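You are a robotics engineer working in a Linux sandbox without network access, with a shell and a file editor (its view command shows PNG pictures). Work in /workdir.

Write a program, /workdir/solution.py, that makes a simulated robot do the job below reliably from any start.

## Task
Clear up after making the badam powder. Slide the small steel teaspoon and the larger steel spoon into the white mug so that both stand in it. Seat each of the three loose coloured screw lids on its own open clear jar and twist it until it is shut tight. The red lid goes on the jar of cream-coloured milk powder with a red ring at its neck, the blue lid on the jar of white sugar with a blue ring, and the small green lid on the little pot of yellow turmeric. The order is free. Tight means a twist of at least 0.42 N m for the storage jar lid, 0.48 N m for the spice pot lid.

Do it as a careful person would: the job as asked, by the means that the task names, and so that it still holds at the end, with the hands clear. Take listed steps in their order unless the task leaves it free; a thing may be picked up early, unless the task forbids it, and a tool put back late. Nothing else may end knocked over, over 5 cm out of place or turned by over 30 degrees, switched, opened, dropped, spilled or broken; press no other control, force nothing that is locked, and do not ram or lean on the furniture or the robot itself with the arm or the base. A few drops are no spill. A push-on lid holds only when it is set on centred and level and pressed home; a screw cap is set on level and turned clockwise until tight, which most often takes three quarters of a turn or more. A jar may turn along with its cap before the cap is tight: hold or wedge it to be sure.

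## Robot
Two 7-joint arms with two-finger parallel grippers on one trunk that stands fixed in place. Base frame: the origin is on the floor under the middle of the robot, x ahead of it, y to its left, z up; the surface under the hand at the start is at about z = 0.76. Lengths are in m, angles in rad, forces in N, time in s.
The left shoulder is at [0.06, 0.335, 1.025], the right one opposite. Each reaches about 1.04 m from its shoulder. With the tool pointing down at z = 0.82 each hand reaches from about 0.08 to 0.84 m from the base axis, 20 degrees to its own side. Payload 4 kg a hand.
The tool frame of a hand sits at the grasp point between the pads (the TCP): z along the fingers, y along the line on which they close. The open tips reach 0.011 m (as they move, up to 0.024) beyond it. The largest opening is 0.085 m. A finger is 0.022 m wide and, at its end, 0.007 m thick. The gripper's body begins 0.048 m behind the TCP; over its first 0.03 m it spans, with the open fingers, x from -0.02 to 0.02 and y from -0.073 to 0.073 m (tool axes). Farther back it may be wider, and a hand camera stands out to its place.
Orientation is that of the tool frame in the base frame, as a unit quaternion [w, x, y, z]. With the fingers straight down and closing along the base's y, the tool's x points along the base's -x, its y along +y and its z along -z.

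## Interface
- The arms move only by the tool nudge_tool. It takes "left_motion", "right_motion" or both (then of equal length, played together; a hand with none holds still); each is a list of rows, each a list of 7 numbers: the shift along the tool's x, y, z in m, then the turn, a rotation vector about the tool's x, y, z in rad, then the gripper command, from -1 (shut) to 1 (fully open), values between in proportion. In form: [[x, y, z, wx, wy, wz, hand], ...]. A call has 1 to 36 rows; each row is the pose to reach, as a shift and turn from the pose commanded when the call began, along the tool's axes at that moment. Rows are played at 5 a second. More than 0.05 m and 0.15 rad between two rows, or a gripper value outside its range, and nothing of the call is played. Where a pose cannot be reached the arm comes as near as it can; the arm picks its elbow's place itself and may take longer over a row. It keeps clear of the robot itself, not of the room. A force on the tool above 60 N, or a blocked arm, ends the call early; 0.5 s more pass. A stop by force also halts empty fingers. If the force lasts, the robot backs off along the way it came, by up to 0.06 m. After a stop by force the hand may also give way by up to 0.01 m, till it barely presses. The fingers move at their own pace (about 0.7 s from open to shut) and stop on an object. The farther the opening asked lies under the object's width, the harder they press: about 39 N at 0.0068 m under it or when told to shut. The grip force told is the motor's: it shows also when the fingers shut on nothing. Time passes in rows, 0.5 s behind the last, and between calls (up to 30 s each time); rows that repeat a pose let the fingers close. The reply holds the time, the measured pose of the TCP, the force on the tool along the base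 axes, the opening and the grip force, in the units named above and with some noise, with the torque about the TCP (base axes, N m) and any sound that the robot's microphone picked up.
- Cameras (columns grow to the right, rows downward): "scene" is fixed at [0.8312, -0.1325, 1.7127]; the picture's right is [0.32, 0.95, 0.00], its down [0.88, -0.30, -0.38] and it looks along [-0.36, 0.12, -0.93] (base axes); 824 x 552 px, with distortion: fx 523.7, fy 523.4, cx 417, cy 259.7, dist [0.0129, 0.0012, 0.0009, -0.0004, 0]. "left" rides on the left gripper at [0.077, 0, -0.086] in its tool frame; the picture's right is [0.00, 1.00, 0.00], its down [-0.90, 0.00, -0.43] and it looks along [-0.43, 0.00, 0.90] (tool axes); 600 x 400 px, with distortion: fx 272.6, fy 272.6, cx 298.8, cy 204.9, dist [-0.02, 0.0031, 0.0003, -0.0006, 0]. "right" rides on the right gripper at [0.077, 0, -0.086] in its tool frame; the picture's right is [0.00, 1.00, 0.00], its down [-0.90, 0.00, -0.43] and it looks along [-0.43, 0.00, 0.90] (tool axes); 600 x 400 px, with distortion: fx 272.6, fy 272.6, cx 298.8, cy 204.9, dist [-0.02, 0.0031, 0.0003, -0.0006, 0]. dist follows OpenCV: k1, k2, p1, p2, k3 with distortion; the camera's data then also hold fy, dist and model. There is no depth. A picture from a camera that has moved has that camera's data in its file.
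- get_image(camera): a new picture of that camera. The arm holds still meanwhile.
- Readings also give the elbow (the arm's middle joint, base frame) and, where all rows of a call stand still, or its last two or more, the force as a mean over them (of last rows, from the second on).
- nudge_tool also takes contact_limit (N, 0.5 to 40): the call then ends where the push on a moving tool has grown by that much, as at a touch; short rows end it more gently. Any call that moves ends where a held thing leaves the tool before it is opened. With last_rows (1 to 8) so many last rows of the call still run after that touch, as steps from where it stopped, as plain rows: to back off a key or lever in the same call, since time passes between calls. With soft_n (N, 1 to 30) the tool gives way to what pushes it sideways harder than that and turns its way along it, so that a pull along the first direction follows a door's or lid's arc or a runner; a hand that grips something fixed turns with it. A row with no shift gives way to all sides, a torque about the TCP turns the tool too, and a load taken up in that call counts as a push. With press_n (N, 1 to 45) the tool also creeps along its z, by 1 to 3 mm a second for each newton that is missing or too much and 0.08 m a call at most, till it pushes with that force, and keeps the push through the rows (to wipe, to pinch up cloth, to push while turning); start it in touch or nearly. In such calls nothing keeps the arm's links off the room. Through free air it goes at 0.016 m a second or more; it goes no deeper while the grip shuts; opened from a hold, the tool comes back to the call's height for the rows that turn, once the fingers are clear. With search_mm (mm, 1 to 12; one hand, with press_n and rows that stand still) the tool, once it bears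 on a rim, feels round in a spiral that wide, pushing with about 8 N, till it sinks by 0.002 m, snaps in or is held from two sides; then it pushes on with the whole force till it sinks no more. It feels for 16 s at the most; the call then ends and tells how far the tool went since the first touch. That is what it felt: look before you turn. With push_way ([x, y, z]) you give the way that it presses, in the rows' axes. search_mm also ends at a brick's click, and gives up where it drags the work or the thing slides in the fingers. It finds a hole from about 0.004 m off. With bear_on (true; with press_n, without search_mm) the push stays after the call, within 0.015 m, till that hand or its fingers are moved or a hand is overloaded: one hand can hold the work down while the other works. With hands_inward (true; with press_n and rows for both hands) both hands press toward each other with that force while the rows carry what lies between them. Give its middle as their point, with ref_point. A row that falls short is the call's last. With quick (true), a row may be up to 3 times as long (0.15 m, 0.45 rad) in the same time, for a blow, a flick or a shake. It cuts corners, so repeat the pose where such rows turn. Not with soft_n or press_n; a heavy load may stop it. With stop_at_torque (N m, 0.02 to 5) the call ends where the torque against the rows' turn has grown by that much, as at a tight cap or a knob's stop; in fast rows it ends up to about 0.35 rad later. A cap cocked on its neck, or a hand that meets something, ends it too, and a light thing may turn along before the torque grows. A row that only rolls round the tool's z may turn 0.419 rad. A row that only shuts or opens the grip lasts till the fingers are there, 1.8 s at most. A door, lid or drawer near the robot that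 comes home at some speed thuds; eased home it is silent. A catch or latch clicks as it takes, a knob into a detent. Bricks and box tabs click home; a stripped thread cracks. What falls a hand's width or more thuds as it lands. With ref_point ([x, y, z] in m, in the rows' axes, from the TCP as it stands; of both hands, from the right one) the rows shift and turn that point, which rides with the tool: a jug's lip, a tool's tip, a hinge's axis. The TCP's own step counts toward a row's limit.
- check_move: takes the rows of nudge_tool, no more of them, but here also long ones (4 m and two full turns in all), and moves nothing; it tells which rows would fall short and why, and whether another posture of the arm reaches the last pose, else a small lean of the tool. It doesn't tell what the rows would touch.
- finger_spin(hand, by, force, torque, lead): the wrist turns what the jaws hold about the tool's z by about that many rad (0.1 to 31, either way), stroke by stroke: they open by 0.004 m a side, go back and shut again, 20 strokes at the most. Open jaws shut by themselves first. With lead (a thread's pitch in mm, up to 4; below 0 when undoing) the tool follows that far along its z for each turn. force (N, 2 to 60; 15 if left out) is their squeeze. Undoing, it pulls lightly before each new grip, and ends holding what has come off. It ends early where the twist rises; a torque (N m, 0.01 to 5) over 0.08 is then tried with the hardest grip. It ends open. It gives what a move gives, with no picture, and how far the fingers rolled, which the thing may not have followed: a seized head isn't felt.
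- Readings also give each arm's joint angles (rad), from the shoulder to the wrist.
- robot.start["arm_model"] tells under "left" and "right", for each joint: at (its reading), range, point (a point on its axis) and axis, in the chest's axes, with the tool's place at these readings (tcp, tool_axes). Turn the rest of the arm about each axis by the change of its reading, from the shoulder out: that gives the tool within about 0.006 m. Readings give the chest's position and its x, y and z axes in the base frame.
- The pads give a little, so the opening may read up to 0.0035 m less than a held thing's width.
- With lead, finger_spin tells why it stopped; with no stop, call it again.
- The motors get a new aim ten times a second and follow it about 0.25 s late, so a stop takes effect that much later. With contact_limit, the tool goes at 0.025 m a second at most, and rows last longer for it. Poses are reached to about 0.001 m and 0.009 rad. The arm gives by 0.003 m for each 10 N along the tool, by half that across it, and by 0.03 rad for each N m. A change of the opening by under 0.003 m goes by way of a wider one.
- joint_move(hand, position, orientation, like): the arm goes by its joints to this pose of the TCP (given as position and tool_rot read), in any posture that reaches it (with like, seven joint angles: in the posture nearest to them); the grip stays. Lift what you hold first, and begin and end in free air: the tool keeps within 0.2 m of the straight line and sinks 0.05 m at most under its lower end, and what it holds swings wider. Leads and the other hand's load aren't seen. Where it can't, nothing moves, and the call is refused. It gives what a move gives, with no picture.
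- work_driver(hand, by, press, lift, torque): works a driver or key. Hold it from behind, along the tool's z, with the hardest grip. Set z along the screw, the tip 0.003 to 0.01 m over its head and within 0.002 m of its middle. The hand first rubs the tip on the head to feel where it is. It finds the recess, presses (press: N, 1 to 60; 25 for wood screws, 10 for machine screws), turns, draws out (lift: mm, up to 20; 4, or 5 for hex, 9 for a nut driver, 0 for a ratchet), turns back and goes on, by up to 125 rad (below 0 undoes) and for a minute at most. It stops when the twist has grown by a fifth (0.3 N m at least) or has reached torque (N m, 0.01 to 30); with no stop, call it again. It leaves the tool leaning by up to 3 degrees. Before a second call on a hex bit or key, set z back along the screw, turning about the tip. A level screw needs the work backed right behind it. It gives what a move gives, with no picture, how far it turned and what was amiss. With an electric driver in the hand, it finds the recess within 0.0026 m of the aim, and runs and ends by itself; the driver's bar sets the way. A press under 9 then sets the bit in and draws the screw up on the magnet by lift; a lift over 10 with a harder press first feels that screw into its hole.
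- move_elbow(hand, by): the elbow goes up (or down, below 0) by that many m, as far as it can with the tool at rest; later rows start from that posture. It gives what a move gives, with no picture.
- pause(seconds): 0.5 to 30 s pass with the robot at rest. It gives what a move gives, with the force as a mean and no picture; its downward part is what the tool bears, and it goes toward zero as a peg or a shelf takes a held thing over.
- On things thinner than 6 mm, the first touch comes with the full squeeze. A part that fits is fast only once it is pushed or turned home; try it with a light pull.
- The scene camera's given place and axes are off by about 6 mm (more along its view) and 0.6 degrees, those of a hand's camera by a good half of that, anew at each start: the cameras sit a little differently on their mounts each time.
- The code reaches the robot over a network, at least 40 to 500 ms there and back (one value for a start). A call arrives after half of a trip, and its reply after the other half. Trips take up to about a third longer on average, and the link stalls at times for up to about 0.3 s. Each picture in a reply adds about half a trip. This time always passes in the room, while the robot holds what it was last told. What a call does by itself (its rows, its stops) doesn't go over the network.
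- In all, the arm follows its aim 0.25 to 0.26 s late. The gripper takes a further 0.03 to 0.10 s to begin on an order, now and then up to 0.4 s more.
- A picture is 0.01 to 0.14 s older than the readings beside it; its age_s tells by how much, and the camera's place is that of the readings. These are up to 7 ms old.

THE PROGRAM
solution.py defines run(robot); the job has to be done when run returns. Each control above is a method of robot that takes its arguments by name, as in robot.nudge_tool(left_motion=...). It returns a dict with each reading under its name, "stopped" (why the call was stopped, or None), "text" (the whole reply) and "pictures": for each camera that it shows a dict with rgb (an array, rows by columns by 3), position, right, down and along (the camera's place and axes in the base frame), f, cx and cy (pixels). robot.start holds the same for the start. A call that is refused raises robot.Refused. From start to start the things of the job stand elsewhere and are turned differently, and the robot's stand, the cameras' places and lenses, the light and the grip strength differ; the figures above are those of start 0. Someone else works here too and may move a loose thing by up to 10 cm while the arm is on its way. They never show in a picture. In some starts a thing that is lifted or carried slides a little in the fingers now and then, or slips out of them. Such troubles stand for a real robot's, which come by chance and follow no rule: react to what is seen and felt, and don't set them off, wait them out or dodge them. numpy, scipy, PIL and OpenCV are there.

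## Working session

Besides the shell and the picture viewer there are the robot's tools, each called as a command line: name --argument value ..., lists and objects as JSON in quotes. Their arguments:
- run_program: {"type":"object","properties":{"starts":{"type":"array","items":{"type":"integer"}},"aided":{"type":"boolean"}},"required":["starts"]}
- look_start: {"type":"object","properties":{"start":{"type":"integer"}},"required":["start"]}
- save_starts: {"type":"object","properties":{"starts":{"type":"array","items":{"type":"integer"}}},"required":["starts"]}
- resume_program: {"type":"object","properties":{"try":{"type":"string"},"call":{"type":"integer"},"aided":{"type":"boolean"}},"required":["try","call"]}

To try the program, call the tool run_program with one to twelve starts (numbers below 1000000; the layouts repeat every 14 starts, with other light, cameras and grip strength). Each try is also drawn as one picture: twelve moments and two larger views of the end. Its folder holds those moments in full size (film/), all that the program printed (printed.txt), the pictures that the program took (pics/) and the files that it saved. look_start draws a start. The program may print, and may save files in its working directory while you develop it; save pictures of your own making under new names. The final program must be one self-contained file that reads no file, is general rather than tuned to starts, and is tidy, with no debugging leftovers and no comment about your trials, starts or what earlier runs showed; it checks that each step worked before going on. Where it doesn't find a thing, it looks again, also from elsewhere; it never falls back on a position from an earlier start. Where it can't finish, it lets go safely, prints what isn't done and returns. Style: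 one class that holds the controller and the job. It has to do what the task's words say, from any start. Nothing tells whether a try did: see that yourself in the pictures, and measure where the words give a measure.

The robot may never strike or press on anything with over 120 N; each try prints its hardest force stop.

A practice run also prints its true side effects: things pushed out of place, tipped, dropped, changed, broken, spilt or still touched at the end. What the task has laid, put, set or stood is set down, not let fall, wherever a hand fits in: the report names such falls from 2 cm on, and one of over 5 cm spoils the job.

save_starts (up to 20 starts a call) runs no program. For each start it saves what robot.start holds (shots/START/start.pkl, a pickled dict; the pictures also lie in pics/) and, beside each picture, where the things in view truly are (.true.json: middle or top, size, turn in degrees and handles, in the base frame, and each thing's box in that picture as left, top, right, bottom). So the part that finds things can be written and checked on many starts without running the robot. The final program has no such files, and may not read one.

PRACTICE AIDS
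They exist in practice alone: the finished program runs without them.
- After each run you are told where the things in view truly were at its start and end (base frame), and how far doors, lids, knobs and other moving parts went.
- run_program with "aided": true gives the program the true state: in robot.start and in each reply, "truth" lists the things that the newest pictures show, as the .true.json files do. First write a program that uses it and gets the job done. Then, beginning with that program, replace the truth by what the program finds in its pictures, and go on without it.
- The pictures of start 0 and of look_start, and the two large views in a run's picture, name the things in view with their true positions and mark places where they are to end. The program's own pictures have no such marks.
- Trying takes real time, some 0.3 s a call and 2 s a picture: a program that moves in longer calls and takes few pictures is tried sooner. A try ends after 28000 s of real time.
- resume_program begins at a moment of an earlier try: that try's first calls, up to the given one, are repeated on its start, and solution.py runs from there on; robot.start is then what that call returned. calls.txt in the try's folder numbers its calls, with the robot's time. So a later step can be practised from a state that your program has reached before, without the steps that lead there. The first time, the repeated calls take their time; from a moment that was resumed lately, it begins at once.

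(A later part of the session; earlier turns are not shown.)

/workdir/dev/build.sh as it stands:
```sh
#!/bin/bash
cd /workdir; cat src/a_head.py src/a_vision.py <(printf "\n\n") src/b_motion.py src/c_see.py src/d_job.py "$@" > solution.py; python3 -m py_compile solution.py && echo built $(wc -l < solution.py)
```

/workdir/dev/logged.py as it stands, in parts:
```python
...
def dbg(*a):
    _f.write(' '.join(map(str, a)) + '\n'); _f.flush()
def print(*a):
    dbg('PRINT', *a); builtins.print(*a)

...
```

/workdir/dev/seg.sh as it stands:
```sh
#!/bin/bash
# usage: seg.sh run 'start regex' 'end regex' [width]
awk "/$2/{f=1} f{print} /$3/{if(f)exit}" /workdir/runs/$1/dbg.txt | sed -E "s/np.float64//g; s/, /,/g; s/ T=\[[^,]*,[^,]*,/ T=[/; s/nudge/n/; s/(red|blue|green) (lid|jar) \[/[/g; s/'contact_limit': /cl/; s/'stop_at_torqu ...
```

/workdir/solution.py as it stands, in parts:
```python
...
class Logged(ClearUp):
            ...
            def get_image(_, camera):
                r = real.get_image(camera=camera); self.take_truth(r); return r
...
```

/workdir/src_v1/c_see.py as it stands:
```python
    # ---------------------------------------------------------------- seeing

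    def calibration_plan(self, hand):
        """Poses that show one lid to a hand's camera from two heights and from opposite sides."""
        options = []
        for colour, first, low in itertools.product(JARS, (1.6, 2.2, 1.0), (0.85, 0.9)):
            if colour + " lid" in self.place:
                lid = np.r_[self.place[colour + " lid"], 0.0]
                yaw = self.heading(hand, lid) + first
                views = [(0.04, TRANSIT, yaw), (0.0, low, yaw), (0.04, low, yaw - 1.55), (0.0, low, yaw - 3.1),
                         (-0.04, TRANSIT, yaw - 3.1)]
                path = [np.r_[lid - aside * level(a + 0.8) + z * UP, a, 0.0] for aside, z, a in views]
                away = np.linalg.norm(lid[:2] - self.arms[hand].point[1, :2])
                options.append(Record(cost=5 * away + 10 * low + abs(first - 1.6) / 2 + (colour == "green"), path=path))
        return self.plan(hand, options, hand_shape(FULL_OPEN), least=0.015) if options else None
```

```bash
cd /workdir/dev; cat > lidslides.py <<'E'
import sys,re,glob,pickle,numpy as np
from scipy.spatial.transform import Rotation
for d in sorted(sum([glob.glob(f'/workdir/runs/{r}_start*') for r in sys.argv[1:]], [])):
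    L=[l for l in open(d+'/dbg.txt') if re.match(r'\[\d+\] [\d.]+ ',l)]
    prev=None; out=[]; cur=None
    for l in L:
        m=re.match(r'\[(\d+)\] ([\d.]+) (\w+) (\w) p=\[([^\]]*)\] y=(\S+) pi=(\S+).* o=(\S+) g=(\S+) .*?\| ([a-z ]+) \[([^\]]*)\] y(\S+) t(\S+)( in\[([^\]]*)\])?',l)
        if not m: continue
        rel=(np.array(m.group(11).split(','),float)-np.array(m.group(5).split(),float))*1000
        if m.group(14) and 'lid' in m.group(10):
            if cur is None:
                cur=[m.group(10)[0], prev, []]; out.append(cur)
            if len(cur[2])<2: cur[2].append(f"{rel[2]-cur[1][2]:.0f}/t{float(m.group(13)):.0f}")
        else: cur=None
        prev=rel
    drops=sum('left the tool' in l for l in L)
    print(d.split('/')[-1], 'DROPS' if drops else '     ', drops, '  '.join(c[0]+':'+','.join(c[2]) for c in out))
E
python3 lidslides.py 022 023 025 026 027
```

```text
022_start1       0 r:-0/t0,-0/t0  b:-1/t0,-1/t0  g:-0/t0,-1/t0
022_start10       0 r:-0/t0,0/t0  b:-0/t0,-1/t0  g:-1/t0,-0/t0
022_start11       0 r:1/t0,1/t0  b:-0/t0,-0/t0  g:-0/t0,-0/t0
022_start12       0 r:-1/t0,-0/t0  b:-0/t0,-0/t0  g:-1/t0,-0/t0
022_start13 DROPS 3 r:-149/t0  b:0/t0,1/t0  g:-1/t0,-0/t0  r:-1/t0,-0/t0
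022_start14       0 r:-0/t0,-1/t0  b:-1/t0,0/t0  g:-1/t0,-0/t0
022_start2       0 r:-0/t0,-0/t0  b:-1/t0,-1/t0  g:0/t0,0/t0
022_start5       0 r:0/t0,-1/t0  b:-0/t0,-0/t0  g:-1/t0,-1/t0
022_start6 DROPS 1 r:-0/t0,-1/t0  b:-1/t0,-0/t0  g:-0/t0,0/t0
022_start7       0 r:0/t0,-0/t0  b:-0/t0,-1/t0  g:-0/t0,-0/t0
022_start8       0 r:-1/t0,-1/t0  b:-1/t0,-0/t0  g:-1/t0,-1/t0
022_start9       0 r:-1/t0,-1/t0  b:-0/t0,-1/t0  g:-0/t0,0/t0
023_start100       0 r:-0/t0,-1/t0  b:-1/t0,-0/t0  g:-0/t0,-1/t0
023_start101       0 r:0/t0,0/t0  b:-0/t0,-0/t0  g:-0/t0,-0/t0
023_start102       0 r:-0/t0,-1/t0  b:0/t0,-1/t0  g:-0/t0,-0/t0
023_start103       0 r:-0/t0,-1/t0  b:-1/t0,-0/t0  g:-1/t0,-1/t0
023_start104       0 r:0/t0,1/t0  b:-1/t0,-0/t0  g:0/t0,-1/t0
023_start105       0 r:-0/t0,-1/t0  b:-0/t0,-1/t0  g:-0/t0,-1/t0
023_start106 DROPS 1 r:-1/t0,-0/t0  b:-0/t0,-0/t0  g:0/t0,-1/t0
023_start107       0 r:-1/t0,-0/t0  b:-1/t0,-1/t0  g:-1/t0,-1/t0
023_start108       0 r:0/t0,-0/t0  b:-1/t0,0/t0  g:-1/t0,-0/t0
023_start109       0 r:-0/t0,0/t0  b:-0/t0,-0/t0  g:-0/t0,-1/t0
023_start110 DROPS 2 r:-0/t0,0/t0  b:-1/t0,-1/t0  g:-148/t180  g:-1/t180,-0/t180
023_start111       0 r:-1/t0,-0/t0  b:-0/t0,-0/t0  g:0/t0,-0/t0
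025_start103       0 r:-1/t0,-1/t0  b:-1/t0,-0/t0  g:-0/t0,-1/t0
025_start104 DROPS 1 r:0/t0,-0/t0  b:-0/t0,-0/t0  g:-0/t0,2/t0
025_start108       0 r:-1/t0,-1/t0  b:-1/t0,0/t0  g:-1/t0,-0/t0
025_start110       0 r:-1/t0,-0/t0  b:-0/t0,-1/t0  g:0/t0,-0/t0
025_start112 DROPS 1 r:-0/t0,-0/t0  b:-0/t0,0/t0  g:-1/t0,-1/t0
025_start113       0 r:-1/t0,-1/t0  b:-0/t0,-0/t0  g:-1/t0,-0/t0
025_start114       0 r:-0/t0,-1/t0  b:-1/t0,-1/t0  g:0/t0,-0/t0
025_start115       0 r:0/t0,-1/t0  b:-0/t0,0/t0  g:-0/t0,-0/t0
025_start116       0 r:-0/t0,-0/t0  b:-1/t0,3/t1  g:-0/t0,-0/t0
025_start117 DROPS 3 r:0/t0,-1/t0  b:-0/t0,-0/t0  g:-0/t0,-1/t0
025_start118       0 r:-1/t0,-1/t0  b:6/t0,5/t0  g:-0/t0,-1/t0
025_start119       0 r:-0/t0,-1/t0  b:-0/t0,0/t0  g:2/t3,2/t3
026_start113       0 r:-1/t0,-0/t0  b:-1/t0,-1/t0  g:-0/t0,-0/t0
026_start114       0 r:-0/t0,-1/t0  b:1/t0,-0/t0  g:-1/t0,-1/t0
026_start115       0 r:-0/t0,-0/t0  b:-0/t0,-1/t0  g:-1/t0,-0/t0
026_start118       0 r:-0/t0,-0/t0  b:-1/t0,-1/t0  g:-1/t0,-0/t0
026_start120 DROPS 1 r:1/t0,0/t0  b:-0/t0,-1/t0  g:-0/t0,-0/t0
026_start121       0 r:-1/t0,-1/t0  b:-1/t0,-1/t0  g:-0/t0,-0/t0  b:-1/t0,-1/t0  b:-0/t0,-0/t0  b:-1/t0,0/t0  b:-1/t0,-0/t0  b:-0/t0,-0/t0  b:-1/t0,-1/t0
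026_start122       0 r:-1/t0,-1/t0  b:-1/t0,-1/t0  g:-1/t0,-0/t0
026_start123       0 r:-0/t0,0/t0  b:0/t0,0/t0  g:-0/t0,-0/t0
026_start124       0 r:-0/t0,-0/t0  b:0/t0,-0/t0  g:-0/t0,-0/t0
026_start125       0 r:-0/t0,-0/t0  b:-0/t0,-1/t0  g:-1/t0,-1/t0  b:-1/t0,-1/t0  b:-0/t0,-1/t0  b:-0/t0,-1/t0  b:-1/t0,-1/t0  b:-1/t0,-1/t0  b:-1/t0,-1/t0
026_start126 DROPS 5 r:-0/t0,-0/t0  b:-0/t0,-0/t0  g:0/t0,0/t0
026_start127       0 r:0/t0,-0/t0  b:-1/t0,-1/t1  g:-0/t0,0/t0
027_start113       0 r:0/t0,0/t0  b:-0/t0,-0/t0  g:-1/t0,0/t0
027_start120 DROPS 1 r:0/t0,0/t0  b:0/t0,-0/t0  g:0/t0,0/t0
027_start121 DROPS 1 r:-1/t0,-0/t0  b:-1/t0,0/t0  g:-1/t0,-1/t0
027_start125       0 r:-1/t0,-1/t0  b:-0/t0,-0/t0  g:0/t0,0/t0
027_start126 DROPS 2 r:-1/t0,-1/t0  b:-1/t0,-1/t0  g:-1/t0,-1/t0
027_start128       0 r:-1/t0,0/t0  b:-1/t0,-0/t0  g:-0/t0,-0/t0
027_start129 DROPS 1 r:-0/t0,-1/t0  b:0/t0,-0/t0  g:-0/t0,-0/t0
027_start130       0 r:-1/t0,-0/t0  b:-0/t0,-1/t0  g:-1/t0,-0/t0
027_start131       0 r:-1/t0,-0/t0  b:-1/t0,-1/t0  g:-1/t0,-0/t0
027_start132       0 r:-0/t0,0/t0  b:-0/t0,0/t0  g:-1/t0,-0/t0
027_start133 DROPS 3 r:-0/t0,-0/t0  b:-0/t0,-0/t0  g:-0/t0,-0/t0
027_start140 DROPS 1 r:-0/t0,-0/t0  b:0/t0,-0/t0  g:-1/t0,-1/t0
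```

```bash
cd /workdir; cat dev/resume.py; dev/seg.sh 027_start133 '=== spoon teaspoon' 'Setback' 230 | head -30; sed -n 180,202p runs/027_start133/calls.txt | cut -c1-150
```

```text
class Resumed(Logged):
    """Logged controller that can start in the middle of a try; places come from the truth."""
    def __init__(self, robot, start):
        if 'arm_model' not in robot.start:
            robot.start['arm_model'] = pickle.load(open(f'/workdir/shots/{start}/start.pkl', 'rb'))['arm_model']
        super().__init__(robot)
    def sync(self):
        self.look('scene')
        for n, t in self.true.items():
            self.place[n] = np.r_[t['centre'][:2], np.radians(t['yaw'])] if n in SPOONS else np.array(t['centre'][:2])
    def both(self, tag=''):
        s = self.state
        dbg('      ', tag, *[f"{h[0]}: p={np.array(s[h+'_position'])} F={s[h+'_wrist_force']} T={s[h+'_wrist_torque']}" for h in OTHER])
=== spoon teaspoon
[183] picture scene
 spot mug .13 err [-.6 -.2] scores [1. 1.]
 darker None
[184] 404.7 joint l p=[.4855 .0346 1.0101] y=-1.26 pi=-.00 F=[.2,-.1,-.8] T=[.02] o=.0853 g=.0 dq=.05 | teaspoon [.469,.084,.767] y107 t0 | mug [.906,.189,.767] y154 t0
[185] 406.2 n l p=[.4867 .0365 .9501] y=-1.26 pi=.00 F=[.2,-.6,.6] T=[.03] o=.0853 g=.1 | teaspoon [.469,.084,.767] y107 t0 | mug [.906,.189,.767] y154 t0
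[186] picture left
 spot teaspoon .13 err [-1. -.] a-1 scores [.72 .63]
[187] 409.1 n l p=[.4858 .0356 .8915] y=-1.26 pi=.00 F=[.0,.8,.9] T=[.0] o=.0853 g=.0 | teaspoon [.469,.084,.767] y107 t0 | mug [.906,.189,.767] y154 t0
[188] picture left
 spot teaspoon .13 err [ . -.] a-1 scores [.72 .66]
 plan {'cost': (.0),'along': (.02),'lean': (.0),'askew': (.0),'gap': (.04)} left
[189] 411.9 n l p=[.4858 .0356 .8916] y=-1.26 pi=.00 F=[-.6,-.5,.0] T=[.01] o=.0316 g=.0 | teaspoon [.469,.084,.767] y107 t0 | mug [.906,.189,.767] y154 t0
[190] 414.0 n l p=[.4803 .0354 .8038] y=-1.29 pi=-.00 F=[-.3,.0,.0] T=[.02] o=.0316 g=.0 | teaspoon [.469,.084,.767] y107 t0 | mug [.906,.189,.767] y154 t0
[191] 415.5 n l p=[.4833 .0351 .8029] y=-1.29 pi=-.00 F=[.8,.5,-.3] T=[-.02] o=.0316 g=.0 | teaspoon [.469,.084,.767] y107 t0 | mug [.906,.189,.767] y154 t0
[192] 417.5 n l p=[.4852 .0365 .7832] y=-1.29 pi=.00 F=[.5,.5,1.1] T=[-.02] o=.0316 g=.4 {cl2} | teaspoon [.469,.084,.767] y107 t0 | mug [.906,.189,.767] y154 t0 stop
[193] 419.1 n l p=[.4853 .0362 .7842] y=-1.29 pi=.00 F=[1.3,-.9,2.0] T=[-.01] o=.0168 g=.5 | teaspoon [.469,.084,.767] y107 t0 | mug [.906,.189,.767] y154 t0
[194] 420.9 n l p=[.4851 .0363 .7842] y=-1.29 pi=.00 F=[.2,.1,3.5] T=[-.01] o=.0117 g=.2 | teaspoon [.469,.084,.767] y107 t0 | mug [.906,.189,.767] y154 t0
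[195] 422.2 n l p=[.4851 .0363 .7842] y=-1.29 pi=.00 F=[.8,.5,4.1] T=[.01] o=.0093 g=2.9 | teaspoon [.47,.084,.767] y106 t0 | mug [.906,.189,.767] y154 t0
[196] 423.5 n l p=[.485 .0363 .7842] y=-1.29 pi=.00 F=[.1,.1,3.1] T=[.02] o=.0093 g=17.3 | teaspoon [.471,.085,.767] y105 t0 | mug [.906,.189,.767] y154 t0
[197] 424.6 n l p=[.485 .0363 .7842] y=-1.29 pi=.00 F=[1.6,-.2,3.9] T=[.01] o=.0093 g=16.8 | teaspoon [.471,.085,.767] y105 t0 | mug [.906,.189,.767] y154 t0
[198] 426.1 n l p=[.4853 .0366 .7969] y=-1.29 pi=.00 F=[-.2,-.5,-.9] T=[-.01] o=.0093 g=16.5 | teaspoon [.472,.085,.78] y105 t0 in[-50. -1. 17.] | mug [.906,.189,.767] y154 t0
[199] 428.2 n l p=[.483 .0342 .94 ] y=-1.29 pi=.01 F=[.8,.8,.9] T=[.0] o=.0 g=22.6 | teaspoon [.474,.076,.767] y113 t5 in[-44. -2. 173.] | mug [.906,.189,.767] y154 t0 STOP stopped in row 7 (left hand): the held thing left the too
PRINT Setback: the left hand stopped short: stopped in row 7 (left hand): the held thing left the tool; the commanded pose is now the measured one.
180 395.4 s joint_move
181 395.7 s get_image
182 399.6 s joint_move
183 400.0 s get_image
184 404.7 s joint_move
185 406.2 s nudge_tool
186 406.6 s get_image
187 409.1 s nudge_tool
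188 409.5 s get_image
189 411.9 s nudge_tool
190 414.0 s nudge_tool
191 415.5 s nudge_tool
192 417.5 s nudge_tool
193 419.1 s nudge_tool
194 420.9 s nudge_tool
195 422.2 s nudge_tool
196 423.5 s nudge_tool
197 424.6 s nudge_tool
198 426.1 s nudge_tool
199 428.2 s nudge_tool
200 429.8 s nudge_tool
201 431.1 s nudge_tool
202 432.3 s nudge_tool
```

```bash
cd /workdir; cat > dev/w1.py <<'E'


def run(robot):
    import pickle
    st = robot.start
    pos = np.array(st['left_position'])
    def rep(tag, r):
        t = [t for t in r.get('truth', []) if t['name'] == 'teaspoon']
        p = np.array(r['left_position'])
        print(tag, round(r['clock'], 1), p.round(4), r['left_opening'], r['left_grasp_force'], t and ((np.array(t[0]['centre']) - p).round(4), t[0]['yaw'], t[0]['tilt']), r['stopped'])
    print([t for t in st.get('truth', []) if 'spoon' in t['name']])
    for i in range(16):
        r = robot.nudge_tool(left_motion=[[0, 0, -0.015, 0, 0, 0, -1]])
        rep(i, r)
        if i == 1:
            robot.get_image(camera='left')
        if r['stopped']: break
E
cat src/a_head.py dev/w1.py > solution.py
```

```text
(no output)
```

resume_program --try "027_start133" --call 197 --aided true

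```text
start 133: the program ran to its end; ended at 428 s after 4 calls; force stops 0; side effects: none; picture: runs/028_start133/film.png
truly, at the start (base frame, m): teaspoon middle [0.469, 0.084, 0.767], turned 107.0 degrees; mug top [0.906, 0.189, 0.767], turned 154.0 degrees; spoon middle [0.5, 0.2, 0.769], turned 0.0 degrees; storage jar middle [0.67, 0.05, 0.821], turned -90.0 degrees; storage jar middle [0.68, 0.25, 0.821], turned -90.0 degrees; spice pot middle [0.662, -0.135, 0.804], turned 25.0 degrees; storage jar lid middle [0.53, 0.35, 0.767], turned -90.0 degrees; storage jar lid middle [0.5, -0.07, 0.767], turned -90.0 degrees; spice pot lid middle [0.55, -0.22, 0.767], turned -90.0 degrees; big grinder jar lid middle [0.721, -0.296, 0.78], turned -70.0 degrees
truly, at the end (base frame, m): teaspoon middle [0.475, 0.081, 0.767], turned 105.0 degrees; mug top [0.906, 0.189, 0.767], turned 154.0 degrees; spoon middle [0.5, 0.2, 0.769], turned 0.0 degrees; storage jar middle [0.67, 0.045, 0.821], turned -93.0 degrees; storage jar middle [0.678, 0.257, 0.821], turned -88.0 degrees; spice pot middle [0.662, -0.135, 0.804], turned 25.0 degrees; storage jar lid middle [0.67, 0.045, 0.879], turned -1.0 degrees; spice pot lid middle [0.55, -0.22, 0.767], turned -90.0 degrees; storage jar lid middle [0.678, 0.257, 0.879], turned 12.0 degrees; big grinder jar lid middle [0.721, -0.296, 0.78], turned -70.0 degrees; mug middle [0.89, 0.197, 0.807], turned 154.0 degrees
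truly, parts that move: kitchen scale tare button slides from 0 (shut) to 2 (open) mm: -0 at the start, -0 to -0 on the way, -0 at the end; dial turns from 0 (shut) to 355 (open) degrees: 0 at the start, 0 to 0 on the way, 0 at the end
[{'name': 'teaspoon', 'centre': [0.472, 0.085, 0.767], 'size': [0.14, 0.029, 0.014], 'yaw': 106.0, 'tilt': 0, 'foot_top_z': [0.76, 0.774], 'handles': [[0.477, 0.066, 0.767]]}, {'name': 'spoon', 'centre': [0.5, 0.2, 0.769], 'size': [0.189, 0.039, 0.018], 'yaw': 0.0, 'tilt': 0, 'foot_top_z': [0.76, 0.778], 'handles': [[0.474, 0.2, 0.768]]}]
0 424.4 [0.4855 0.0371 0.7981] 0.0093 16.5 (array([-0.0145,  0.0479, -0.0171]), 106.0, 0) None
1 426.0 [0.4852 0.0365 0.8123] 0.0 22.2 (array([-0.0102,  0.0445, -0.0453]), 105.0, 5) None
2 427.6 [0.4852 0.0364 0.8123] 0.0 22.8 (array([-0.0102,  0.0446, -0.0453]), 105.0, 5) stopped in row 1 (left hand): the held thing left the tool; the commanded pose is now the measured one
```

```bash
cd /workdir; cat > dev/w1.py <<'E'


def run(robot):
    def rep(tag, r):
        t = [t for t in r.get('truth', []) if t['name'] == 'teaspoon']
        p = np.array(r['left_position'])
        print(tag, round(r['clock'], 1), p.round(4), r['left_opening'], r['left_grasp_force'], t and ((np.array(t[0]['centre']) - p).round(4), t[0]['yaw'], t[0]['tilt'], t[0]['foot_top_z']), r['stopped'])
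    for i, dz in enumerate([0.007, 0, 0, 0, 0, 0, 0, 0, 0.005, 0, 0, 0, 0, 0.01, 0, 0, 0, 0, 0.02, 0, 0, 0, 0]):
        r = robot.nudge_tool(left_motion=[[0, 0, -dz, 0, 0, 0, -1]])
        rep(i, r)
        if i == 1:
            robot.get_image(camera='left')
        if r['stopped']: break
E
cat src/a_head.py dev/w1.py > solution.py
```

```text
(no output)
```

resume_program --try "027_start133" --call 197 --aided true

```text
start 133: the program ran to its end; ended at 440 s after 16 calls; force stops 0; side effects: none; picture: runs/029_start133/film.png
truly, at the start (base frame, m): teaspoon middle [0.469, 0.084, 0.767], turned 107.0 degrees; mug top [0.906, 0.189, 0.767], turned 154.0 degrees; spoon middle [0.5, 0.2, 0.769], turned 0.0 degrees; storage jar middle [0.67, 0.05, 0.821], turned -90.0 degrees; storage jar middle [0.68, 0.25, 0.821], turned -90.0 degrees; spice pot middle [0.662, -0.135, 0.804], turned 25.0 degrees; storage jar lid middle [0.53, 0.35, 0.767], turned -90.0 degrees; storage jar lid middle [0.5, -0.07, 0.767], turned -90.0 degrees; spice pot lid middle [0.55, -0.22, 0.767], turned -90.0 degrees; big grinder jar lid middle [0.721, -0.296, 0.78], turned -70.0 degrees
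truly, at the end (base frame, m): teaspoon middle [0.475, 0.084, 0.767], turned 105.0 degrees; mug top [0.906, 0.189, 0.767], turned 154.0 degrees; spoon middle [0.5, 0.2, 0.769], turned 0.0 degrees; storage jar middle [0.67, 0.045, 0.821], turned -93.0 degrees; storage jar middle [0.678, 0.257, 0.821], turned -88.0 degrees; spice pot middle [0.662, -0.135, 0.804], turned 25.0 degrees; storage jar lid middle [0.67, 0.045, 0.879], turned -1.0 degrees; spice pot lid middle [0.55, -0.22, 0.767], turned -90.0 degrees; storage jar lid middle [0.678, 0.257, 0.879], turned 12.0 degrees; big grinder jar lid middle [0.721, -0.296, 0.78], turned -70.0 degrees; mug middle [0.89, 0.197, 0.807], turned 154.0 degrees
0 424.4 [0.4862 0.0365 0.7906] 0.0093 16.5 (array([-0.0142,  0.0485, -0.0176]), 106.0, 0, [0.766, 0.781]) None
1 425.4 [0.4861 0.0365 0.7903] 0.0093 16.5 (array([-0.0141,  0.0485, -0.0173]), 106.0, 0, [0.766, 0.78]) None
2 427.0 [0.4861 0.0365 0.7904] 0.0093 17.1 (array([-0.0141,  0.0485, -0.0174]), 106.0, 0, [0.766, 0.78]) None
3 428.1 [0.4861 0.0365 0.7903] 0.0093 16.7 (array([-0.0141,  0.0485, -0.0173]), 106.0, 0, [0.766, 0.78]) None
4 429.2 [0.4861 0.0365 0.7903] 0.0093 17.2 (array([-0.0141,  0.0485, -0.0173]), 106.0, 0, [0.766, 0.78]) None
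5 430.2 [0.4861 0.0365 0.7903] 0.0093 16.3 (array([-0.0141,  0.0485, -0.0173]), 106.0, 0, [0.766, 0.78]) None
6 431.4 [0.4861 0.0365 0.7904] 0.0093 16.5 (array([-0.0141,  0.0485, -0.0174]), 106.0, 0, [0.766, 0.78]) None
7 432.4 [0.4861 0.0365 0.7903] 0.0093 16.9 (array([-0.0141,  0.0485, -0.0173]), 106.0, 0, [0.766, 0.78]) None
8 433.4 [0.4844 0.0358 0.7956] 0.0093 16.8 (array([-0.0134,  0.0482, -0.0176]), 106.0, 0, [0.771, 0.785]) None
9 434.5 [0.4845 0.0359 0.7953] 0.0093 17.2 (array([-0.0135,  0.0481, -0.0173]), 106.0, 0, [0.771, 0.785]) None
10 435.6 [0.4845 0.0359 0.7954] 0.0093 17.0 (array([-0.0135,  0.0481, -0.0174]), 106.0, 0, [0.771, 0.785]) None
11 436.7 [0.4845 0.0359 0.7954] 0.0093 16.4 (array([-0.0135,  0.0481, -0.0174]), 106.0, 0, [0.771, 0.785]) None
12 437.7 [0.4845 0.0359 0.7954] 0.0093 17.0 (array([-0.0135,  0.0481, -0.0174]), 106.0, 0, [0.771, 0.785]) None
13 438.8 [0.4848 0.0368 0.806 ] 0.0093 0.0 (array([-0.0128,  0.0472, -0.036 ]), 105.0, 4, [0.758, 0.783]) None
14 440.0 [0.4849 0.0368 0.8061] 0.0001 22.5 (array([-0.0099,  0.0472, -0.0391]), 105.0, 18, [0.756, 0.779]) stopped in row 1 (left hand): the held thing left the tool; the commanded pose is now the measured one
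```

```bash
cd /workdir; dev/build.sh dev/logged.py; awk '/^\[332\]/{f=1} f' runs/027_start133/dbg.txt | grep -v -E "spot (red|blue|green|mug)|picture" | sed -E "s/np.float64//g; s/, /,/g; s/ T=\[[^,]*,[^,]*,/ T=[/; s/nudge/n/; s/ \| mug.*t0//; s/ +/ /g; s/([^0-9])0\./\1./g" | cut -c1-170 | head -90
```

```text
built 1544
[332] 709.9 joint l p=[.6719 .0989 1. ] y=.39 pi=.49 F=[1.3,.8,-.3] T=[-.05] o=.0004 g=22.4 dq=1.01 | teaspoon [.61,.119,.768] y-91.0 t173 in[-154. -41. 181.] STOP stoppe
[333] 711.5 n l p=[.6717 .0976 .9989] y=.39 pi=.48 F=[.3,.5,-.7] T=[.01] o=.0199 g=.1 | teaspoon [.615,.118,.768] y-95.0 t176
[334] 717.3 joint l p=[.3142 .4408 1.0595] y=.00 pi=.25 F=[.4,-.2,.0] T=[-.01] o=.0199 g=.0 dq=.04 | teaspoon [.615,.118,.768] y-95.0 t176
 darker .0
PRINT Setback: the left arm stopped on its way: stopped (left hand): the held thing left the tool; the commanded pose is now the measured one.
 spot spoon .2 err NONE scores [.29]
 spot teaspoon .45 err NONE scores [.34]
[337] 728.5 joint l p=[.4495 .0999 1.0601] y=-.00 pi=.45 F=[.1,-.4,.2] T=[-.05] o=.0199 g=.2 dq=.06 | teaspoon [.615,.118,.768] y-95.0 t176
 spot teaspoon .25 err [. 1.] a-3 scores [.46 .46]
[339] 736.0 joint l p=[.3133 .4407 1.0602] y=.00 pi=.25 F=[-.3,.1,-.2] T=[.01] o=.0199 g=.1 dq=.04 | teaspoon [.615,.118,.768] y-95.0 t176
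=== spoon teaspoon
 darker .0
--- aside teaspoon
[341] 741.1 joint l p=[.6201 .1561 1.0097] y=-2.01 pi=.00 F=[-.2,-.4,-.3] T=[.06] o=.0199 g=.1 dq=.00 | teaspoon [.615,.118,.768] y-95.0 t176
[342] 742.6 n l p=[.6215 .1584 .9519] y=-2.01 pi=-.00 F=[-.8,.2,.0] T=[.02] o=.0854 g=.1 | teaspoon [.615,.118,.768] y-95.0 t176
 spot teaspoon .13 err [1. 2.] a-1 scores [.49 .43]
[344] 745.4 n l p=[.6203 .1559 .8928] y=-2.01 pi=-.00 F=[-.1,-.3,-.1] T=[-.02] o=.0854 g=.0 | teaspoon [.615,.118,.768] y-95.0 t176
 spot teaspoon .13 err [1. 1.] a-1 scores [.47 .41]
 plan {'cost': (2.122),'along': (.032),'lean': (.0),'askew': (2.842),'gap': (.018)} left
[346] 748.0 n l p=[.6204 .156 .893 ] y=-2.01 pi=-.00 F=[.1,.4,.1] T=[.01] o=.0366 g=.1 | teaspoon [.615,.118,.768] y-95.0 t176
[347] 750.1 n l p=[.6197 .1577 .8029] y=-1.98 pi=-.00 F=[-.3,.1,.4] T=[.04] o=.0366 g=.0 | teaspoon [.615,.118,.768] y-95.0 t176
[348] 752.2 n l p=[.6193 .157 .783 ] y=-1.98 pi=-.00 F=[-.1,.4,.8] T=[-.01] o=.0366 g=.0 {'contact_limit': 2} | teaspoon [.615,.118,.768] y-95.0 t176 stop
[349] 753.7 n l p=[.62 .1573 .7842] y=-1.98 pi=-.00 F=[.4,-.4,.3] T=[.03] o=.017 g=.1 | teaspoon [.616,.118,.768] y-96.0 t176
[350] 754.9 n l p=[.6201 .1573 .7842] y=-1.98 pi=-.00 F=[-.9,-.2,3.4] T=[.02] o=.0115 g=.4 | teaspoon [.608,.119,.768] y-108.0 t164
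[351] 756.7 n l p=[.62 .1574 .7842] y=-1.98 pi=-.00 F=[-.8,.9,3.1] T=[.02] o=.0089 g=1.6 | teaspoon [.604,.12,.768] y-113.0 t176
[352] 758.0 n l p=[.62 .1574 .7842] y=-1.98 pi=-.00 F=[-.8,-.8,3.0] T=[.0] o=.0089 g=18.1 | teaspoon [.604,.12,.768] y-113.0 t176
[353] 759.0 n l p=[.62 .1574 .7842] y=-1.98 pi=-.00 F=[.4,.1,2.4] T=[-.01] o=.0089 g=18.6 | teaspoon [.604,.12,.768] y-113.0 t176
[354] 760.5 n l p=[.6209 .1574 .7976] y=-1.98 pi=-.00 F=[.8,-.2,-.1] T=[.01] o=.0089 g=17.8 | teaspoon [.605,.12,.781] y-113.0 t176 in[41. -. 17.]
[355] 763.0 n l p=[.6196 .1593 1.0109] y=-1.98 pi=-.00 F=[.0,-.3,-.3] T=[-.02] o=.0089 g=17.8 | teaspoon [.604,.122,.995] y-113.0 t176 in[40. -1. 16.]
[356] 774.6 joint l p=[.5004 .1618 1.0097] y=1.57 pi=-.00 F=[.2,-.6,.5] T=[.0] o=.0089 g=18.4 dq=.03 | teaspoon [.5,.202,.99] y90.0 t173 in[40. -1. 20.]
[357] 776.6 n l p=[.5001 .1618 .8306] y=1.57 pi=.00 F=[-.2,.9,.3] T=[-.01] o=.0089 g=18.0 | teaspoon [.5,.202,.811] y90.0 t173 in[40. -. 20.]
[358] 779.9 n l p=[.4996 .1622 .7843] y=1.57 pi=.00 F=[-.9,.1,1.8] T=[-.03] o=.0089 g=18.6 {'contact_limit': 4} | teaspoon [.5,.203,.768] y90.0 t176 in[41. . 16.] stop
[359] 781.3 n l p=[.4998 .1621 .7843] y=1.58 pi=.00 F=[.2,.7,-.1] T=[-.02] o=.0287 g=.0 | teaspoon [.5,.202,.768] y90.0 t176
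[360] 783.9 n l p=[.499 .1623 1.0084] y=1.58 pi=.00 F=[.0,.1,.3] T=[-.01] o=.0287 g=.0 | teaspoon [.5,.202,.768] y90.0 t176
--- laid [ . -2.] a0
[361] 794.0 joint l p=[.4999 .1495 1.0105] y=-1.57 pi=.00 F=[.0,-.1,-.1] T=[-.01] o=.0287 g=.1 dq=.04 | teaspoon [.5,.202,.768] y90.0 t176
[362] 795.4 n l p=[.5008 .1504 .9483] y=-1.58 pi=-.01 F=[-.4,-.7,-1.3] T=[-.03] o=.0853 g=.1 | teaspoon [.5,.202,.768] y90.0 t176
 spot teaspoon .13 err [ . -3.] a0 scores [.56 .51]
[364] 798.3 n l p=[.5001 .1512 .8903] y=-1.57 pi=-.00 F=[.1,-.1,.2] T=[-.02] o=.0853 g=.0 | teaspoon [.5,.202,.768] y90.0 t176
 spot teaspoon .13 err [ . -5.] a0 scores [.54 .52]
 plan {'cost': (.0),'along': (.02),'lean': (.0),'askew': (.0),'gap': (.04)} left
[366] 801.1 n l p=[.5001 .1511 .8905] y=-1.57 pi=-.00 F=[.0,-.3,.1] T=[.01] o=.032 g=.1 | teaspoon [.5,.202,.768] y90.0 t176
[367] 803.2 n l p=[.4998 .1507 .8025] y=-1.57 pi=-.00 F=[-.3,.8,.1] T=[.0] o=.032 g=.1 | teaspoon [.538,.168,.768] y92.0 t176
[368] 804.6 n l p=[.4996 .1461 .8021] y=-1.57 pi=.00 F=[.5,-.5,.1] T=[.02] o=.032 g=.0 | teaspoon [.538,.168,.768] y92.0 t176
[369] 806.6 n l p=[.4999 .1461 .7833] y=-1.57 pi=.00 F=[-.2,-.1,.9] T=[.0] o=.032 g=.0 {'contact_limit': 2} | teaspoon [.538,.168,.768] y92.0 t176 stop
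[370] 808.2 n l p=[.5 .1458 .7843] y=-1.57 pi=-.00 F=[.2,1.0,1.9] T=[-.02] o=.0169 g=.0 | teaspoon [.538,.168,.768] y92.0 t176
[371] 809.4 n l p=[.4988 .1452 .7842] y=-1.58 pi=-.00 F=[-1.6,.3,3.6] T=[.0] o=.0119 g=.5 | teaspoon [.538,.168,.768] y92.0 t176
[372] 811.0 n l p=[.5004 .1449 .7843] y=-1.58 pi=.01 F=[.7,-2.3,2.5] T=[.04] o=.0087 g=.0 | teaspoon [.538,.168,.768] y92.0 t176
[373] 812.5 n l p=[.4989 .1452 .784 ] y=-1.57 pi=.00 F=[-2.4,-.4,3.3] T=[-.01] o=.0045 g=.4 | teaspoon [.538,.168,.768] y92.0 t176
[374] 813.8 n l p=[.5 .1451 .7839] y=-1.57 pi=.00 F=[-1.6,-1.0,2.6] T=[.03] o=.0 g=22.4 | teaspoon [.538,.168,.768] y92.0 t176
[375] 815.2 n l p=[.5012 .1454 .7986] y=-1.57 pi=.00 F=[.2,-.3,-.6] T=[.02] o=.0 g=22.5 | teaspoon [.538,.168,.768] y92.0 t176 in[-23. -37. 31.]
PRINT Setback: the fingers missed the teaspoon.
[376] 816.4 n l p=[.5012 .1453 .7988] y=-1.57 pi=.00 F=[.2,-.4,.6] T=[.03] o=.0202 g=.0 | teaspoon [.538,.168,.768] y92.0 t176
[377] 817.8 n l p=[.5005 .1455 .8385] y=-1.57 pi=.00 F=[-.3,-.4,.4] T=[.01] o=.0202 g=.1 | teaspoon [.538,.168,.768] y92.0 t176
[378] 819.4 n l p=[.4992 .1447 .99 ] y=-1.57 pi=.00 F=[.7,.7,-.8] T=[-.01] o=.0202 g=.0 | teaspoon [.538,.168,.768] y92.0 t176
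[379] 823.1 joint l p=[.3138 .4401 1.0602] y=-.00 pi=.25 F=[.4,-1.6,.1] T=[.03] o=.0202 g=.1 dq=.07 | teaspoon [.538,.168,.768] y92.0 t176
 spot spoon .2 err NONE scores [.3]
 spot teaspoon .45 err [ 1. -1.] a0 scores [.49 .49]
[381] 828.9 joint l p=[.3143 .4406 1.0601] y=.00 pi=.25 F=[-.4,.9,-.4] T=[.03] o=.0202 g=.1 dq=.07 | teaspoon [.538,.168,.768] y92.0 t176
=== spoon teaspoon
 darker .0
[383] 833.7 joint l p=[.5406 .1162 1.0099] y=-1.54 pi=-.00 F=[.1,-.2,-.1] T=[-.02] o=.0202 g=.1 dq=.01 | teaspoon [.538,.168,.768] y92.0 t176
[384] 835.1 n l p=[.5404 .1179 .9519] y=-1.54 pi=.00 F=[.1,-.4,-.4] T=[.0] o=.0853 g=.0 | teaspoon [.538,.168,.768] y92.0 t176
 spot teaspoon .13 err [ . -4.] a0 scores [.51 .47]
[386] 837.9 n l p=[.5409 .118 .8933] y=-1.54 pi=.00 F=[-.3,-.6,.4] T=[.01] o=.0853 g=.1 | teaspoon [.538,.168,.768] y92.0 t176
 spot teaspoon .13 err [ . -8.] a0 scores [.47 .46]
 plan {'cost': (.0),'along': (.02),'lean': (.0),'askew': (.0),'gap': (.04)} left
[388] 840.4 n l p=[.541 .1181 .8934] y=-1.54 pi=.00 F=[-.4,.0,-1.0] T=[.01] o=.0317 g=.1 | teaspoon [.538,.168,.768] y92.0 t176
[389] 842.5 n l p=[.5415 .1099 .8023] y=-1.54 pi=.00 F=[.1,.0,.9] T=[.0] o=.0317 g=.0 | teaspoon [.538,.168,.768] y92.0 t176
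[390] 843.9 n l p=[.5394 .1097 .8026] y=-1.54 pi=-.01 F=[.2,-.3,-.8] T=[.0] o=.0317 g=.0 | teaspoon [.538,.168,.768] y92.0 t176
[391] 846.0 n l p=[.5394 .11 .7839] y=-1.54 pi=-.00 F=[.3,.3,.3] T=[.01] o=.0317 g=.1 {'contact_limit': 2} | teaspoon [.538,.168,.768] y92.0 t176 stop
[392] 847.6 n l p=[.5395 .1099 .7843] y=-1.54 pi=-.01 F=[-.3,-1.1,-.7] T=[.02] o=.0171 g=.0 | teaspoon [.538,.168,.768] y92.0 t176
[393] 848.8 n l p=[.5392 .1107 .7843] y=-1.54 pi=.00 F=[-.1,.0,-.5] T=[.0] o=.012 g=.0 | teaspoon [.538,.168,.768] y92.0 t176
[394] 849.9 n l p=[.5392 .1107 .7842] y=-1.54 pi=.00 F=[.6,.4,.3] T=[-.01] o=.0092 g=1.4 | teaspoon [.538,.168,.768] y91.0 t176
[395] 851.1 n l p=[.5392 .1107 .7843] y=-1.54 pi=.00 F=[.7,.0,.1] T=[-.02] o=.0088 g=18.1 | teaspoon [.538,.168,.768] y92.0 t176
[396] 852.2 n l p=[.5392 .1107 .7843] y=-1.54 pi=.00 F=[.5,1.0,.9] T=[.03] o=.0088 g=17.9 | teaspoon [.538,.168,.768] y92.0 t176
[397] 853.6 n l p=[.5401 .1111 .7989] y=-1.54 pi=.00 F=[.2,.5,-.7] T=[.04] o=.0088 g=17.8 | teaspoon [.538,.168,.782] y92.0 t176 in[-57. . 17.]
[398] 856.1 n l p=[.5376 .1123 1.0094] y=-1.54 pi=.00 F=[.5,-.4,-.5] T=[-.01] o=.0088 g=18.0 | teaspoon [.536,.17,.993] y92.0 t176 in[-58. -. 16.]
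[399] 860.8 joint l p=[.7468 .2146 1.0267] y=-.17 pi=.80 F=[-.1,.0,-.5] T=[.0] o=.0088 g=17.9 dq=.01 | teaspoon [.719,.219,.974] y170.0 t131 in[-57. . 17.]
[401] 864.2 n l p=[.9298 .1784 1.0003] y=-.16 pi=1.27 F=[.6,.1,-.1] T=[-.02] o=.0088 g=18.2 | teaspoon [.932,.178,.941] y171.0 t101 in[-56. -. 20.]
[402] 869.6 n l p=[.9148 .176 .8954] y=-.16 pi=1.27 F=[-.4,-.3,1.0] T=[.0] o=.0088 g=17.6 {'contact_limit': 2} | teaspoon [.916,.176,.836] y172.0 t101 in[-56. -. 19.] sto
[403] 870.9 n l p=[.9156 .175 .8961] y=-.16 pi=1.27 F=[.4,.3,.8] T=[.0] o=.0323 g=.1 | teaspoon [.93,.177,.833] y179.0 t112
[404] 872.3 n l p=[.9157 .1751 .8962] y=-.16 pi=1.27 F=[-.3,-.2,.5] T=[.02] o=.0323 g=.0 | teaspoon [.93,.177,.833] y179.0 t112
[405] 873.6 n l p=[.8764 .1803 .9096] y=-.16 pi=1.27 F=[-.2,-.4,-.4] T=[.01] o=.0323 g=.1 | teaspoon [.93,.177,.833] y179.0 t112
[406] 875.3 n l p=[.8759 .1817 .992 ] y=-.16 pi=1.27 F=[.5,.5,-.3] T=[.0] o=.0323 g=.1 | teaspoon [.93,.177,.833] y179.0 t112
[407] 881.1 joint l p=[.3138 .4404 1.0603] y=-.00 pi=.25 F=[-1.3,.9,.4] T=[-.02] o=.0323 g=.2 dq=.06 | teaspoon [.93,.177,.833] y179.0 t112
 darker .20980392156862746
=== DONE teaspoon
[409] 882.7 joint l p=[.314 .4407 1.0601] y=-.00 pi=.25 F=[.9,-.9,.2] T=[.0] o=.0323 g=.1 dq=.06 | teaspoon [.93,.177,.833] y179.0 t112
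 spot spoon .2 err NONE scores [.31]
```

```bash
cd /workdir/dev; cat offline.py; echo ------; cat displace.py; echo ------; cat replay.py; ls ../shots; ls ../shots/3 ../shots/3/pics; nproc; free -g
```

```text
import sys,json,pickle,time,numpy as np
np.set_printoptions(precision=3,suppress=True,linewidth=170)
src=''.join(open('/workdir/src/'+f).read() for f in ['a_head.py','a_vision.py','b_motion.py','c_see.py','d_job.py'])
exec(compile(src,'sol','exec'))
def truth_places(things):
    P={}; J=sorted({tuple(t['centre'][:2]) for t in things if t['name']=='storage jar'},key=lambda p:p[1]); L=sorted({tuple(t['centre'][:2]) for t in things if t['name']=='storage jar lid'},key=lambda p:p[1])
    P['red jar'],P['blue jar']=np.array(J[0]),np.array(J[-1]); P['red lid'],P['blue lid']=np.array(L[0]),np.array(L[-1])
    for t in things:
        if t['name']=='spice pot': P['green jar']=np.array(t['centre'][:2])
        if t['name']=='spice pot lid': P['green lid']=np.array(t['centre'][:2])
        if t['name']=='mug' and 'top' in t: P['mug']=np.array(t['top'][:2])
        if t['name'] in SPOONS: P[t['name']]=np.r_[t['centre'][:2],np.radians(t['yaw'])]
    return P
class R:
    class Refused(Exception): pass
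def make(s):
    r=R(); r.start=pickle.load(open(f'/workdir/shots/{s}/start.pkl','rb')); c=ClearUp(r); c.state=dict(c.state)
    c.place=truth_places(sum([json.load(open(f'/workdir/shots/{s}/pics/000_{k}.true.json'))['things'] for k in['scene','left','right']],[]))
    for h in OTHER: c.state[h+'_joint angles']=c.park_posture(h)
    return c
def trial(c,verbose=True):
    bad=[]
    for job in ["red","blue","teaspoon","spoon","green"]:
        t=time.time()
        if job in JARS:
            p=c.plan_lid(job+' lid')
            if p:
                hy=wrap(p.hold.path[-1][3]-c.heading(p.hold.hand,p.hold.path[-1]))
                if verbose: print(f'  {job:8} {p.hand:5} cost {p.cost:.2f} gap {p.gap:.3f} pitch {p.pitch} sweep {p.sweep} sw {p.swivel} minj4 {p.q[:,3].min():.2f} | hold cost {p.hold.cost:.2f} gap {p.hold.gap:.3f} swing {hy:.2f} pitch {p.hold.path[-1][4]:.2f} {p.hold.path[0][4]:.2f} sw {p.hold.swivel} maxj4 {p.hold.q[:,3].max():.2f} j6 {p.hold.q[:,5].min():.2f} t {time.time()-t:.1f}')
                del c.place[job+' lid']; c.done.add(job); c.capped.add(job)
        else:
            p=c.plan_spoon(job)
            if not p:
                p=c.plan_any_hold(job)
                if p:
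                    if verbose: print(f'  {job:8} {p.hand:5} ASIDE cost {p.cost:.2f} gap {p.gap:.3f} along {p.along:.3f} lean {p.lean} askew {p.askew:.2f} t {time.time()-t:.1f}')
                    del c.place[job]; c.done.add(job)
            else:
                s=c.plan_standing(job,p)
                if verbose: print(f'  {job:8} {p.hand:5} cost {p.cost:.2f} gap {p.gap:.3f} along {p.along} lean {p.lean} askew {p.askew} j7 {p.q[-1,6]:.2f} | stand cost {s.cost:.2f} gap {s.gap:.3f} swing {s.path[0][3]-c.heading(p.hand,c.place["mug"]):.2f} pitch {s.path[0][4]:.2f} t {time.time()-t:.1f}')
                del c.place[job]; c.done.add(job)
        if not p:
            bad.append(job)
            if verbose: print('  ',job,'NO PLAN',round(time.time()-t,1))
    return bad
if __name__=='__main__':
    for s in map(int,sys.argv[1:]):
        c=make(s); print(s,c.joints('left')); trial(c)
------
exec(open('/workdir/dev/offline.py').read().split("if __name__")[0])
rng=np.random.default_rng(int(sys.argv[1])); names=sys.argv[3].split(',')
def free(c,name):
    mine={name:c.place[name]}; P=c.place; c.place=mine; a=c.obstacles()[1:]; c.place={k:v for k,v in P.items() if k!=name}; b=c.obstacles()[1:]; c.place=P
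    b=np.r_[b,[[0.715,-0.33,0.06,0,0]]]
    return (cdist(a[:,:2],b[:,:2])-a[:,2:3]-b[:,2]).min()>0.005 and P[name][0]>0.38
t0=time.time()
while time.time()-t0<float(sys.argv[2]):
    s=int(rng.integers(14)); c=make(s); name=names[rng.integers(len(names))].replace('_',' ')
    a=rng.uniform(0,6.28); d=rng.uniform(0.04,0.10)
    c.place[name]=c.place[name].copy(); c.place[name][:2]+=d*level(a)[:2]
    if not free(c,name): continue
    job=name.split()[0]
    def ok(job): return c.plan_lid(job+' lid') if job in JARS else c.plan_spoon(job if job!='mug' else 'spoon')
    p=ok(job); late=None
    if not p:
        for j in JOBS:
            if j!=job and not (job=='mug' and j=='spoon'):
                c.done.add(j); c.place.pop(j+' lid' if j in JARS else j); c.capped.add(j)
        late=ok(job)
    q=p or late
    print(s,name,c.place[name].round(3),'ok' if p else 'LATE' if late else 'NOPLAN', q and (q.hand,getattr(q,'pitch',None),getattr(q,'lean',None),round(q.gap,3)),flush=True)
------
"""Helpers: load the pictures of a run with the log's truth and mounts."""
exec(open('/workdir/dev/vis.py').read())
import glob
def pictures(run):
    log = pickle.load(open(f'/workdir/runs/{run}/log.pkl', 'rb'))
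    shots = [e for e in log if e[1] == 'get_image']
    files = sorted(f for f in glob.glob(f'/workdir/runs/{run}/pics/*.png') if '/000_' not in f)
    assert len(files) == len(shots), (len(files), len(shots))
    return {e[0]: (f, e[2]['camera'], e[3]) for e, f in zip(shots, files)}
def overlay(view, circ, middle, axes, span, scale=2):
    img = cv2.resize(np.uint8(view.rgb), None, fx=scale, fy=scale, interpolation=cv2.INTER_CUBIC)
    o = trace(view, circ, middle, axes, span)
    pts = view.position + o[:, :3] @ view.axes.T
    m = misfit(view, o, circ.radius, middle, axes)
    for (u, v), e in zip(np.array(project(view, pts)).T, m):
        cv2.circle(img, (int((u + .5) * scale), int((v + .5) * scale)), 2, (255, 255, 0) if abs(e) < 0.001 else (0, 255, 255), -1)
    return img, m
def balanced(f, mount=np.zeros(6)):
    v = load(f); first = f.rsplit('/', 1)[0] + '/000_' + f.rsplit('_', 1)[1]
    v.rgb = np.float32(v.rgb / colour_cast(np.array(Image.open(first).convert('RGB'))))
    return remounted(v, mount)
0
1
10
11
12
13
14
15
16
17
18
19
2
3
4
5
6
7
8
9
../shots/3:
pics
start.pkl

../shots/3/pics:
000_left.json
000_left.png
000_left.true.json
000_right.json
000_right.png
000_right.true.json
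000_scene.json
000_scene.png
000_scene.true.json
2
               total        used        free      shared  buff/cache   available
Mem:               3           0           3           0           0           3
Swap:              0           0           0
```

save_starts --starts '[5000,5001,5002,5003,5004,5005,5006,5007,5008,5009,5010,5011,5012,5013,5014,5015,5016,5017,5018,5019]'

```text
shots/5000: start.pkl, pics/000_scene.true.json, pics/000_right.true.json, pics/000_left.true.json
shots/5001: start.pkl, pics/000_scene.true.json, pics/000_right.true.json, pics/000_left.true.json
shots/5002: start.pkl, pics/000_scene.true.json, pics/000_right.true.json, pics/000_left.true.json
shots/5003: start.pkl, pics/000_scene.true.json, pics/000_right.true.json, pics/000_left.true.json
shots/5004: start.pkl, pics/000_scene.true.json, pics/000_right.true.json, pics/000_left.true.json
shots/5005: start.pkl, pics/000_scene.true.json, pics/000_right.true.json, pics/000_left.true.json
shots/5006: start.pkl, pics/000_scene.true.json, pics/000_right.true.json, pics/000_left.true.json
shots/5007: start.pkl, pics/000_scene.true.json, pics/000_right.true.json, pics/000_left.true.json
shots/5008: start.pkl, pics/000_scene.true.json, pics/000_right.true.json, pics/000_left.true.json
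shots/5009: start.pkl, pics/000_scene.true.json, pics/000_right.true.json, pics/000_left.true.json
shots/5010: start.pkl, pics/000_scene.true.json, pics/000_right.true.json, pics/000_left.true.json
shots/5011: start.pkl, pics/000_scene.true.json, pics/000_right.true.json, pics/000_left.true.json
shots/5012: start.pkl, pics/000_scene.true.json, pics/000_right.true.json, pics/000_left.true.json
shots/5013: start.pkl, pics/000_scene.true.json, pics/000_right.true.json, pics/000_left.true.json
shots/5014: start.pkl, pics/000_scene.true.json, pics/000_right.true.json, pics/000_left.true.json
shots/5015: start.pkl, pics/000_scene.true.json, pics/000_right.true.json, pics/000_left.true.json
shots/5016: start.pkl, pics/000_scene.true.json, pics/000_right.true.json, pics/000_left.true.json
shots/5017: start.pkl, pics/000_scene.true.json, pics/000_right.true.json, pics/000_left.true.json
shots/5018: start.pkl, pics/000_scene.true.json, pics/000_right.true.json, pics/000_left.true.json
shots/5019: start.pkl, pics/000_scene.true.json, pics/000_right.true.json, pics/000_left.true.json
```

save_starts --starts '[5020,5021,5022,5023,5024,5025,5026,5027,5028,5029,5030,5031,5032,5033,5034,5035,5036,5037,5038,5039]'

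```text
shots/5020: start.pkl, pics/000_scene.true.json, pics/000_right.true.json, pics/000_left.true.json
shots/5021: start.pkl, pics/000_scene.true.json, pics/000_right.true.json, pics/000_left.true.json
shots/5022: start.pkl, pics/000_scene.true.json, pics/000_right.true.json, pics/000_left.true.json
shots/5023: start.pkl, pics/000_scene.true.json, pics/000_right.true.json, pics/000_left.true.json
shots/5024: start.pkl, pics/000_scene.true.json, pics/000_right.true.json, pics/000_left.true.json
shots/5025: start.pkl, pics/000_scene.true.json, pics/000_right.true.json, pics/000_left.true.json
shots/5026: start.pkl, pics/000_scene.true.json, pics/000_right.true.json, pics/000_left.true.json
shots/5027: start.pkl, pics/000_scene.true.json, pics/000_right.true.json, pics/000_left.true.json
shots/5028: start.pkl, pics/000_scene.true.json, pics/000_right.true.json, pics/000_left.true.json
shots/5029: start.pkl, pics/000_scene.true.json, pics/000_right.true.json, pics/000_left.true.json
shots/5030: start.pkl, pics/000_scene.true.json, pics/000_right.true.json, pics/000_left.true.json
shots/5031: start.pkl, pics/000_scene.true.json, pics/000_right.true.json, pics/000_left.true.json
shots/5032: start.pkl, pics/000_scene.true.json, pics/000_right.true.json, pics/000_left.true.json
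shots/5033: start.pkl, pics/000_scene.true.json, pics/000_right.true.json, pics/000_left.true.json
shots/5034: start.pkl, pics/000_scene.true.json, pics/000_right.true.json, pics/000_left.true.json
shots/5035: start.pkl, pics/000_scene.true.json, pics/000_right.true.json, pics/000_left.true.json
shots/5036: start.pkl, pics/000_scene.true.json, pics/000_right.true.json, pics/000_left.true.json
shots/5037: start.pkl, pics/000_scene.true.json, pics/000_right.true.json, pics/000_left.true.json
shots/5038: start.pkl, pics/000_scene.true.json, pics/000_right.true.json, pics/000_left.true.json
shots/5039: start.pkl, pics/000_scene.true.json, pics/000_right.true.json, pics/000_left.true.json
```

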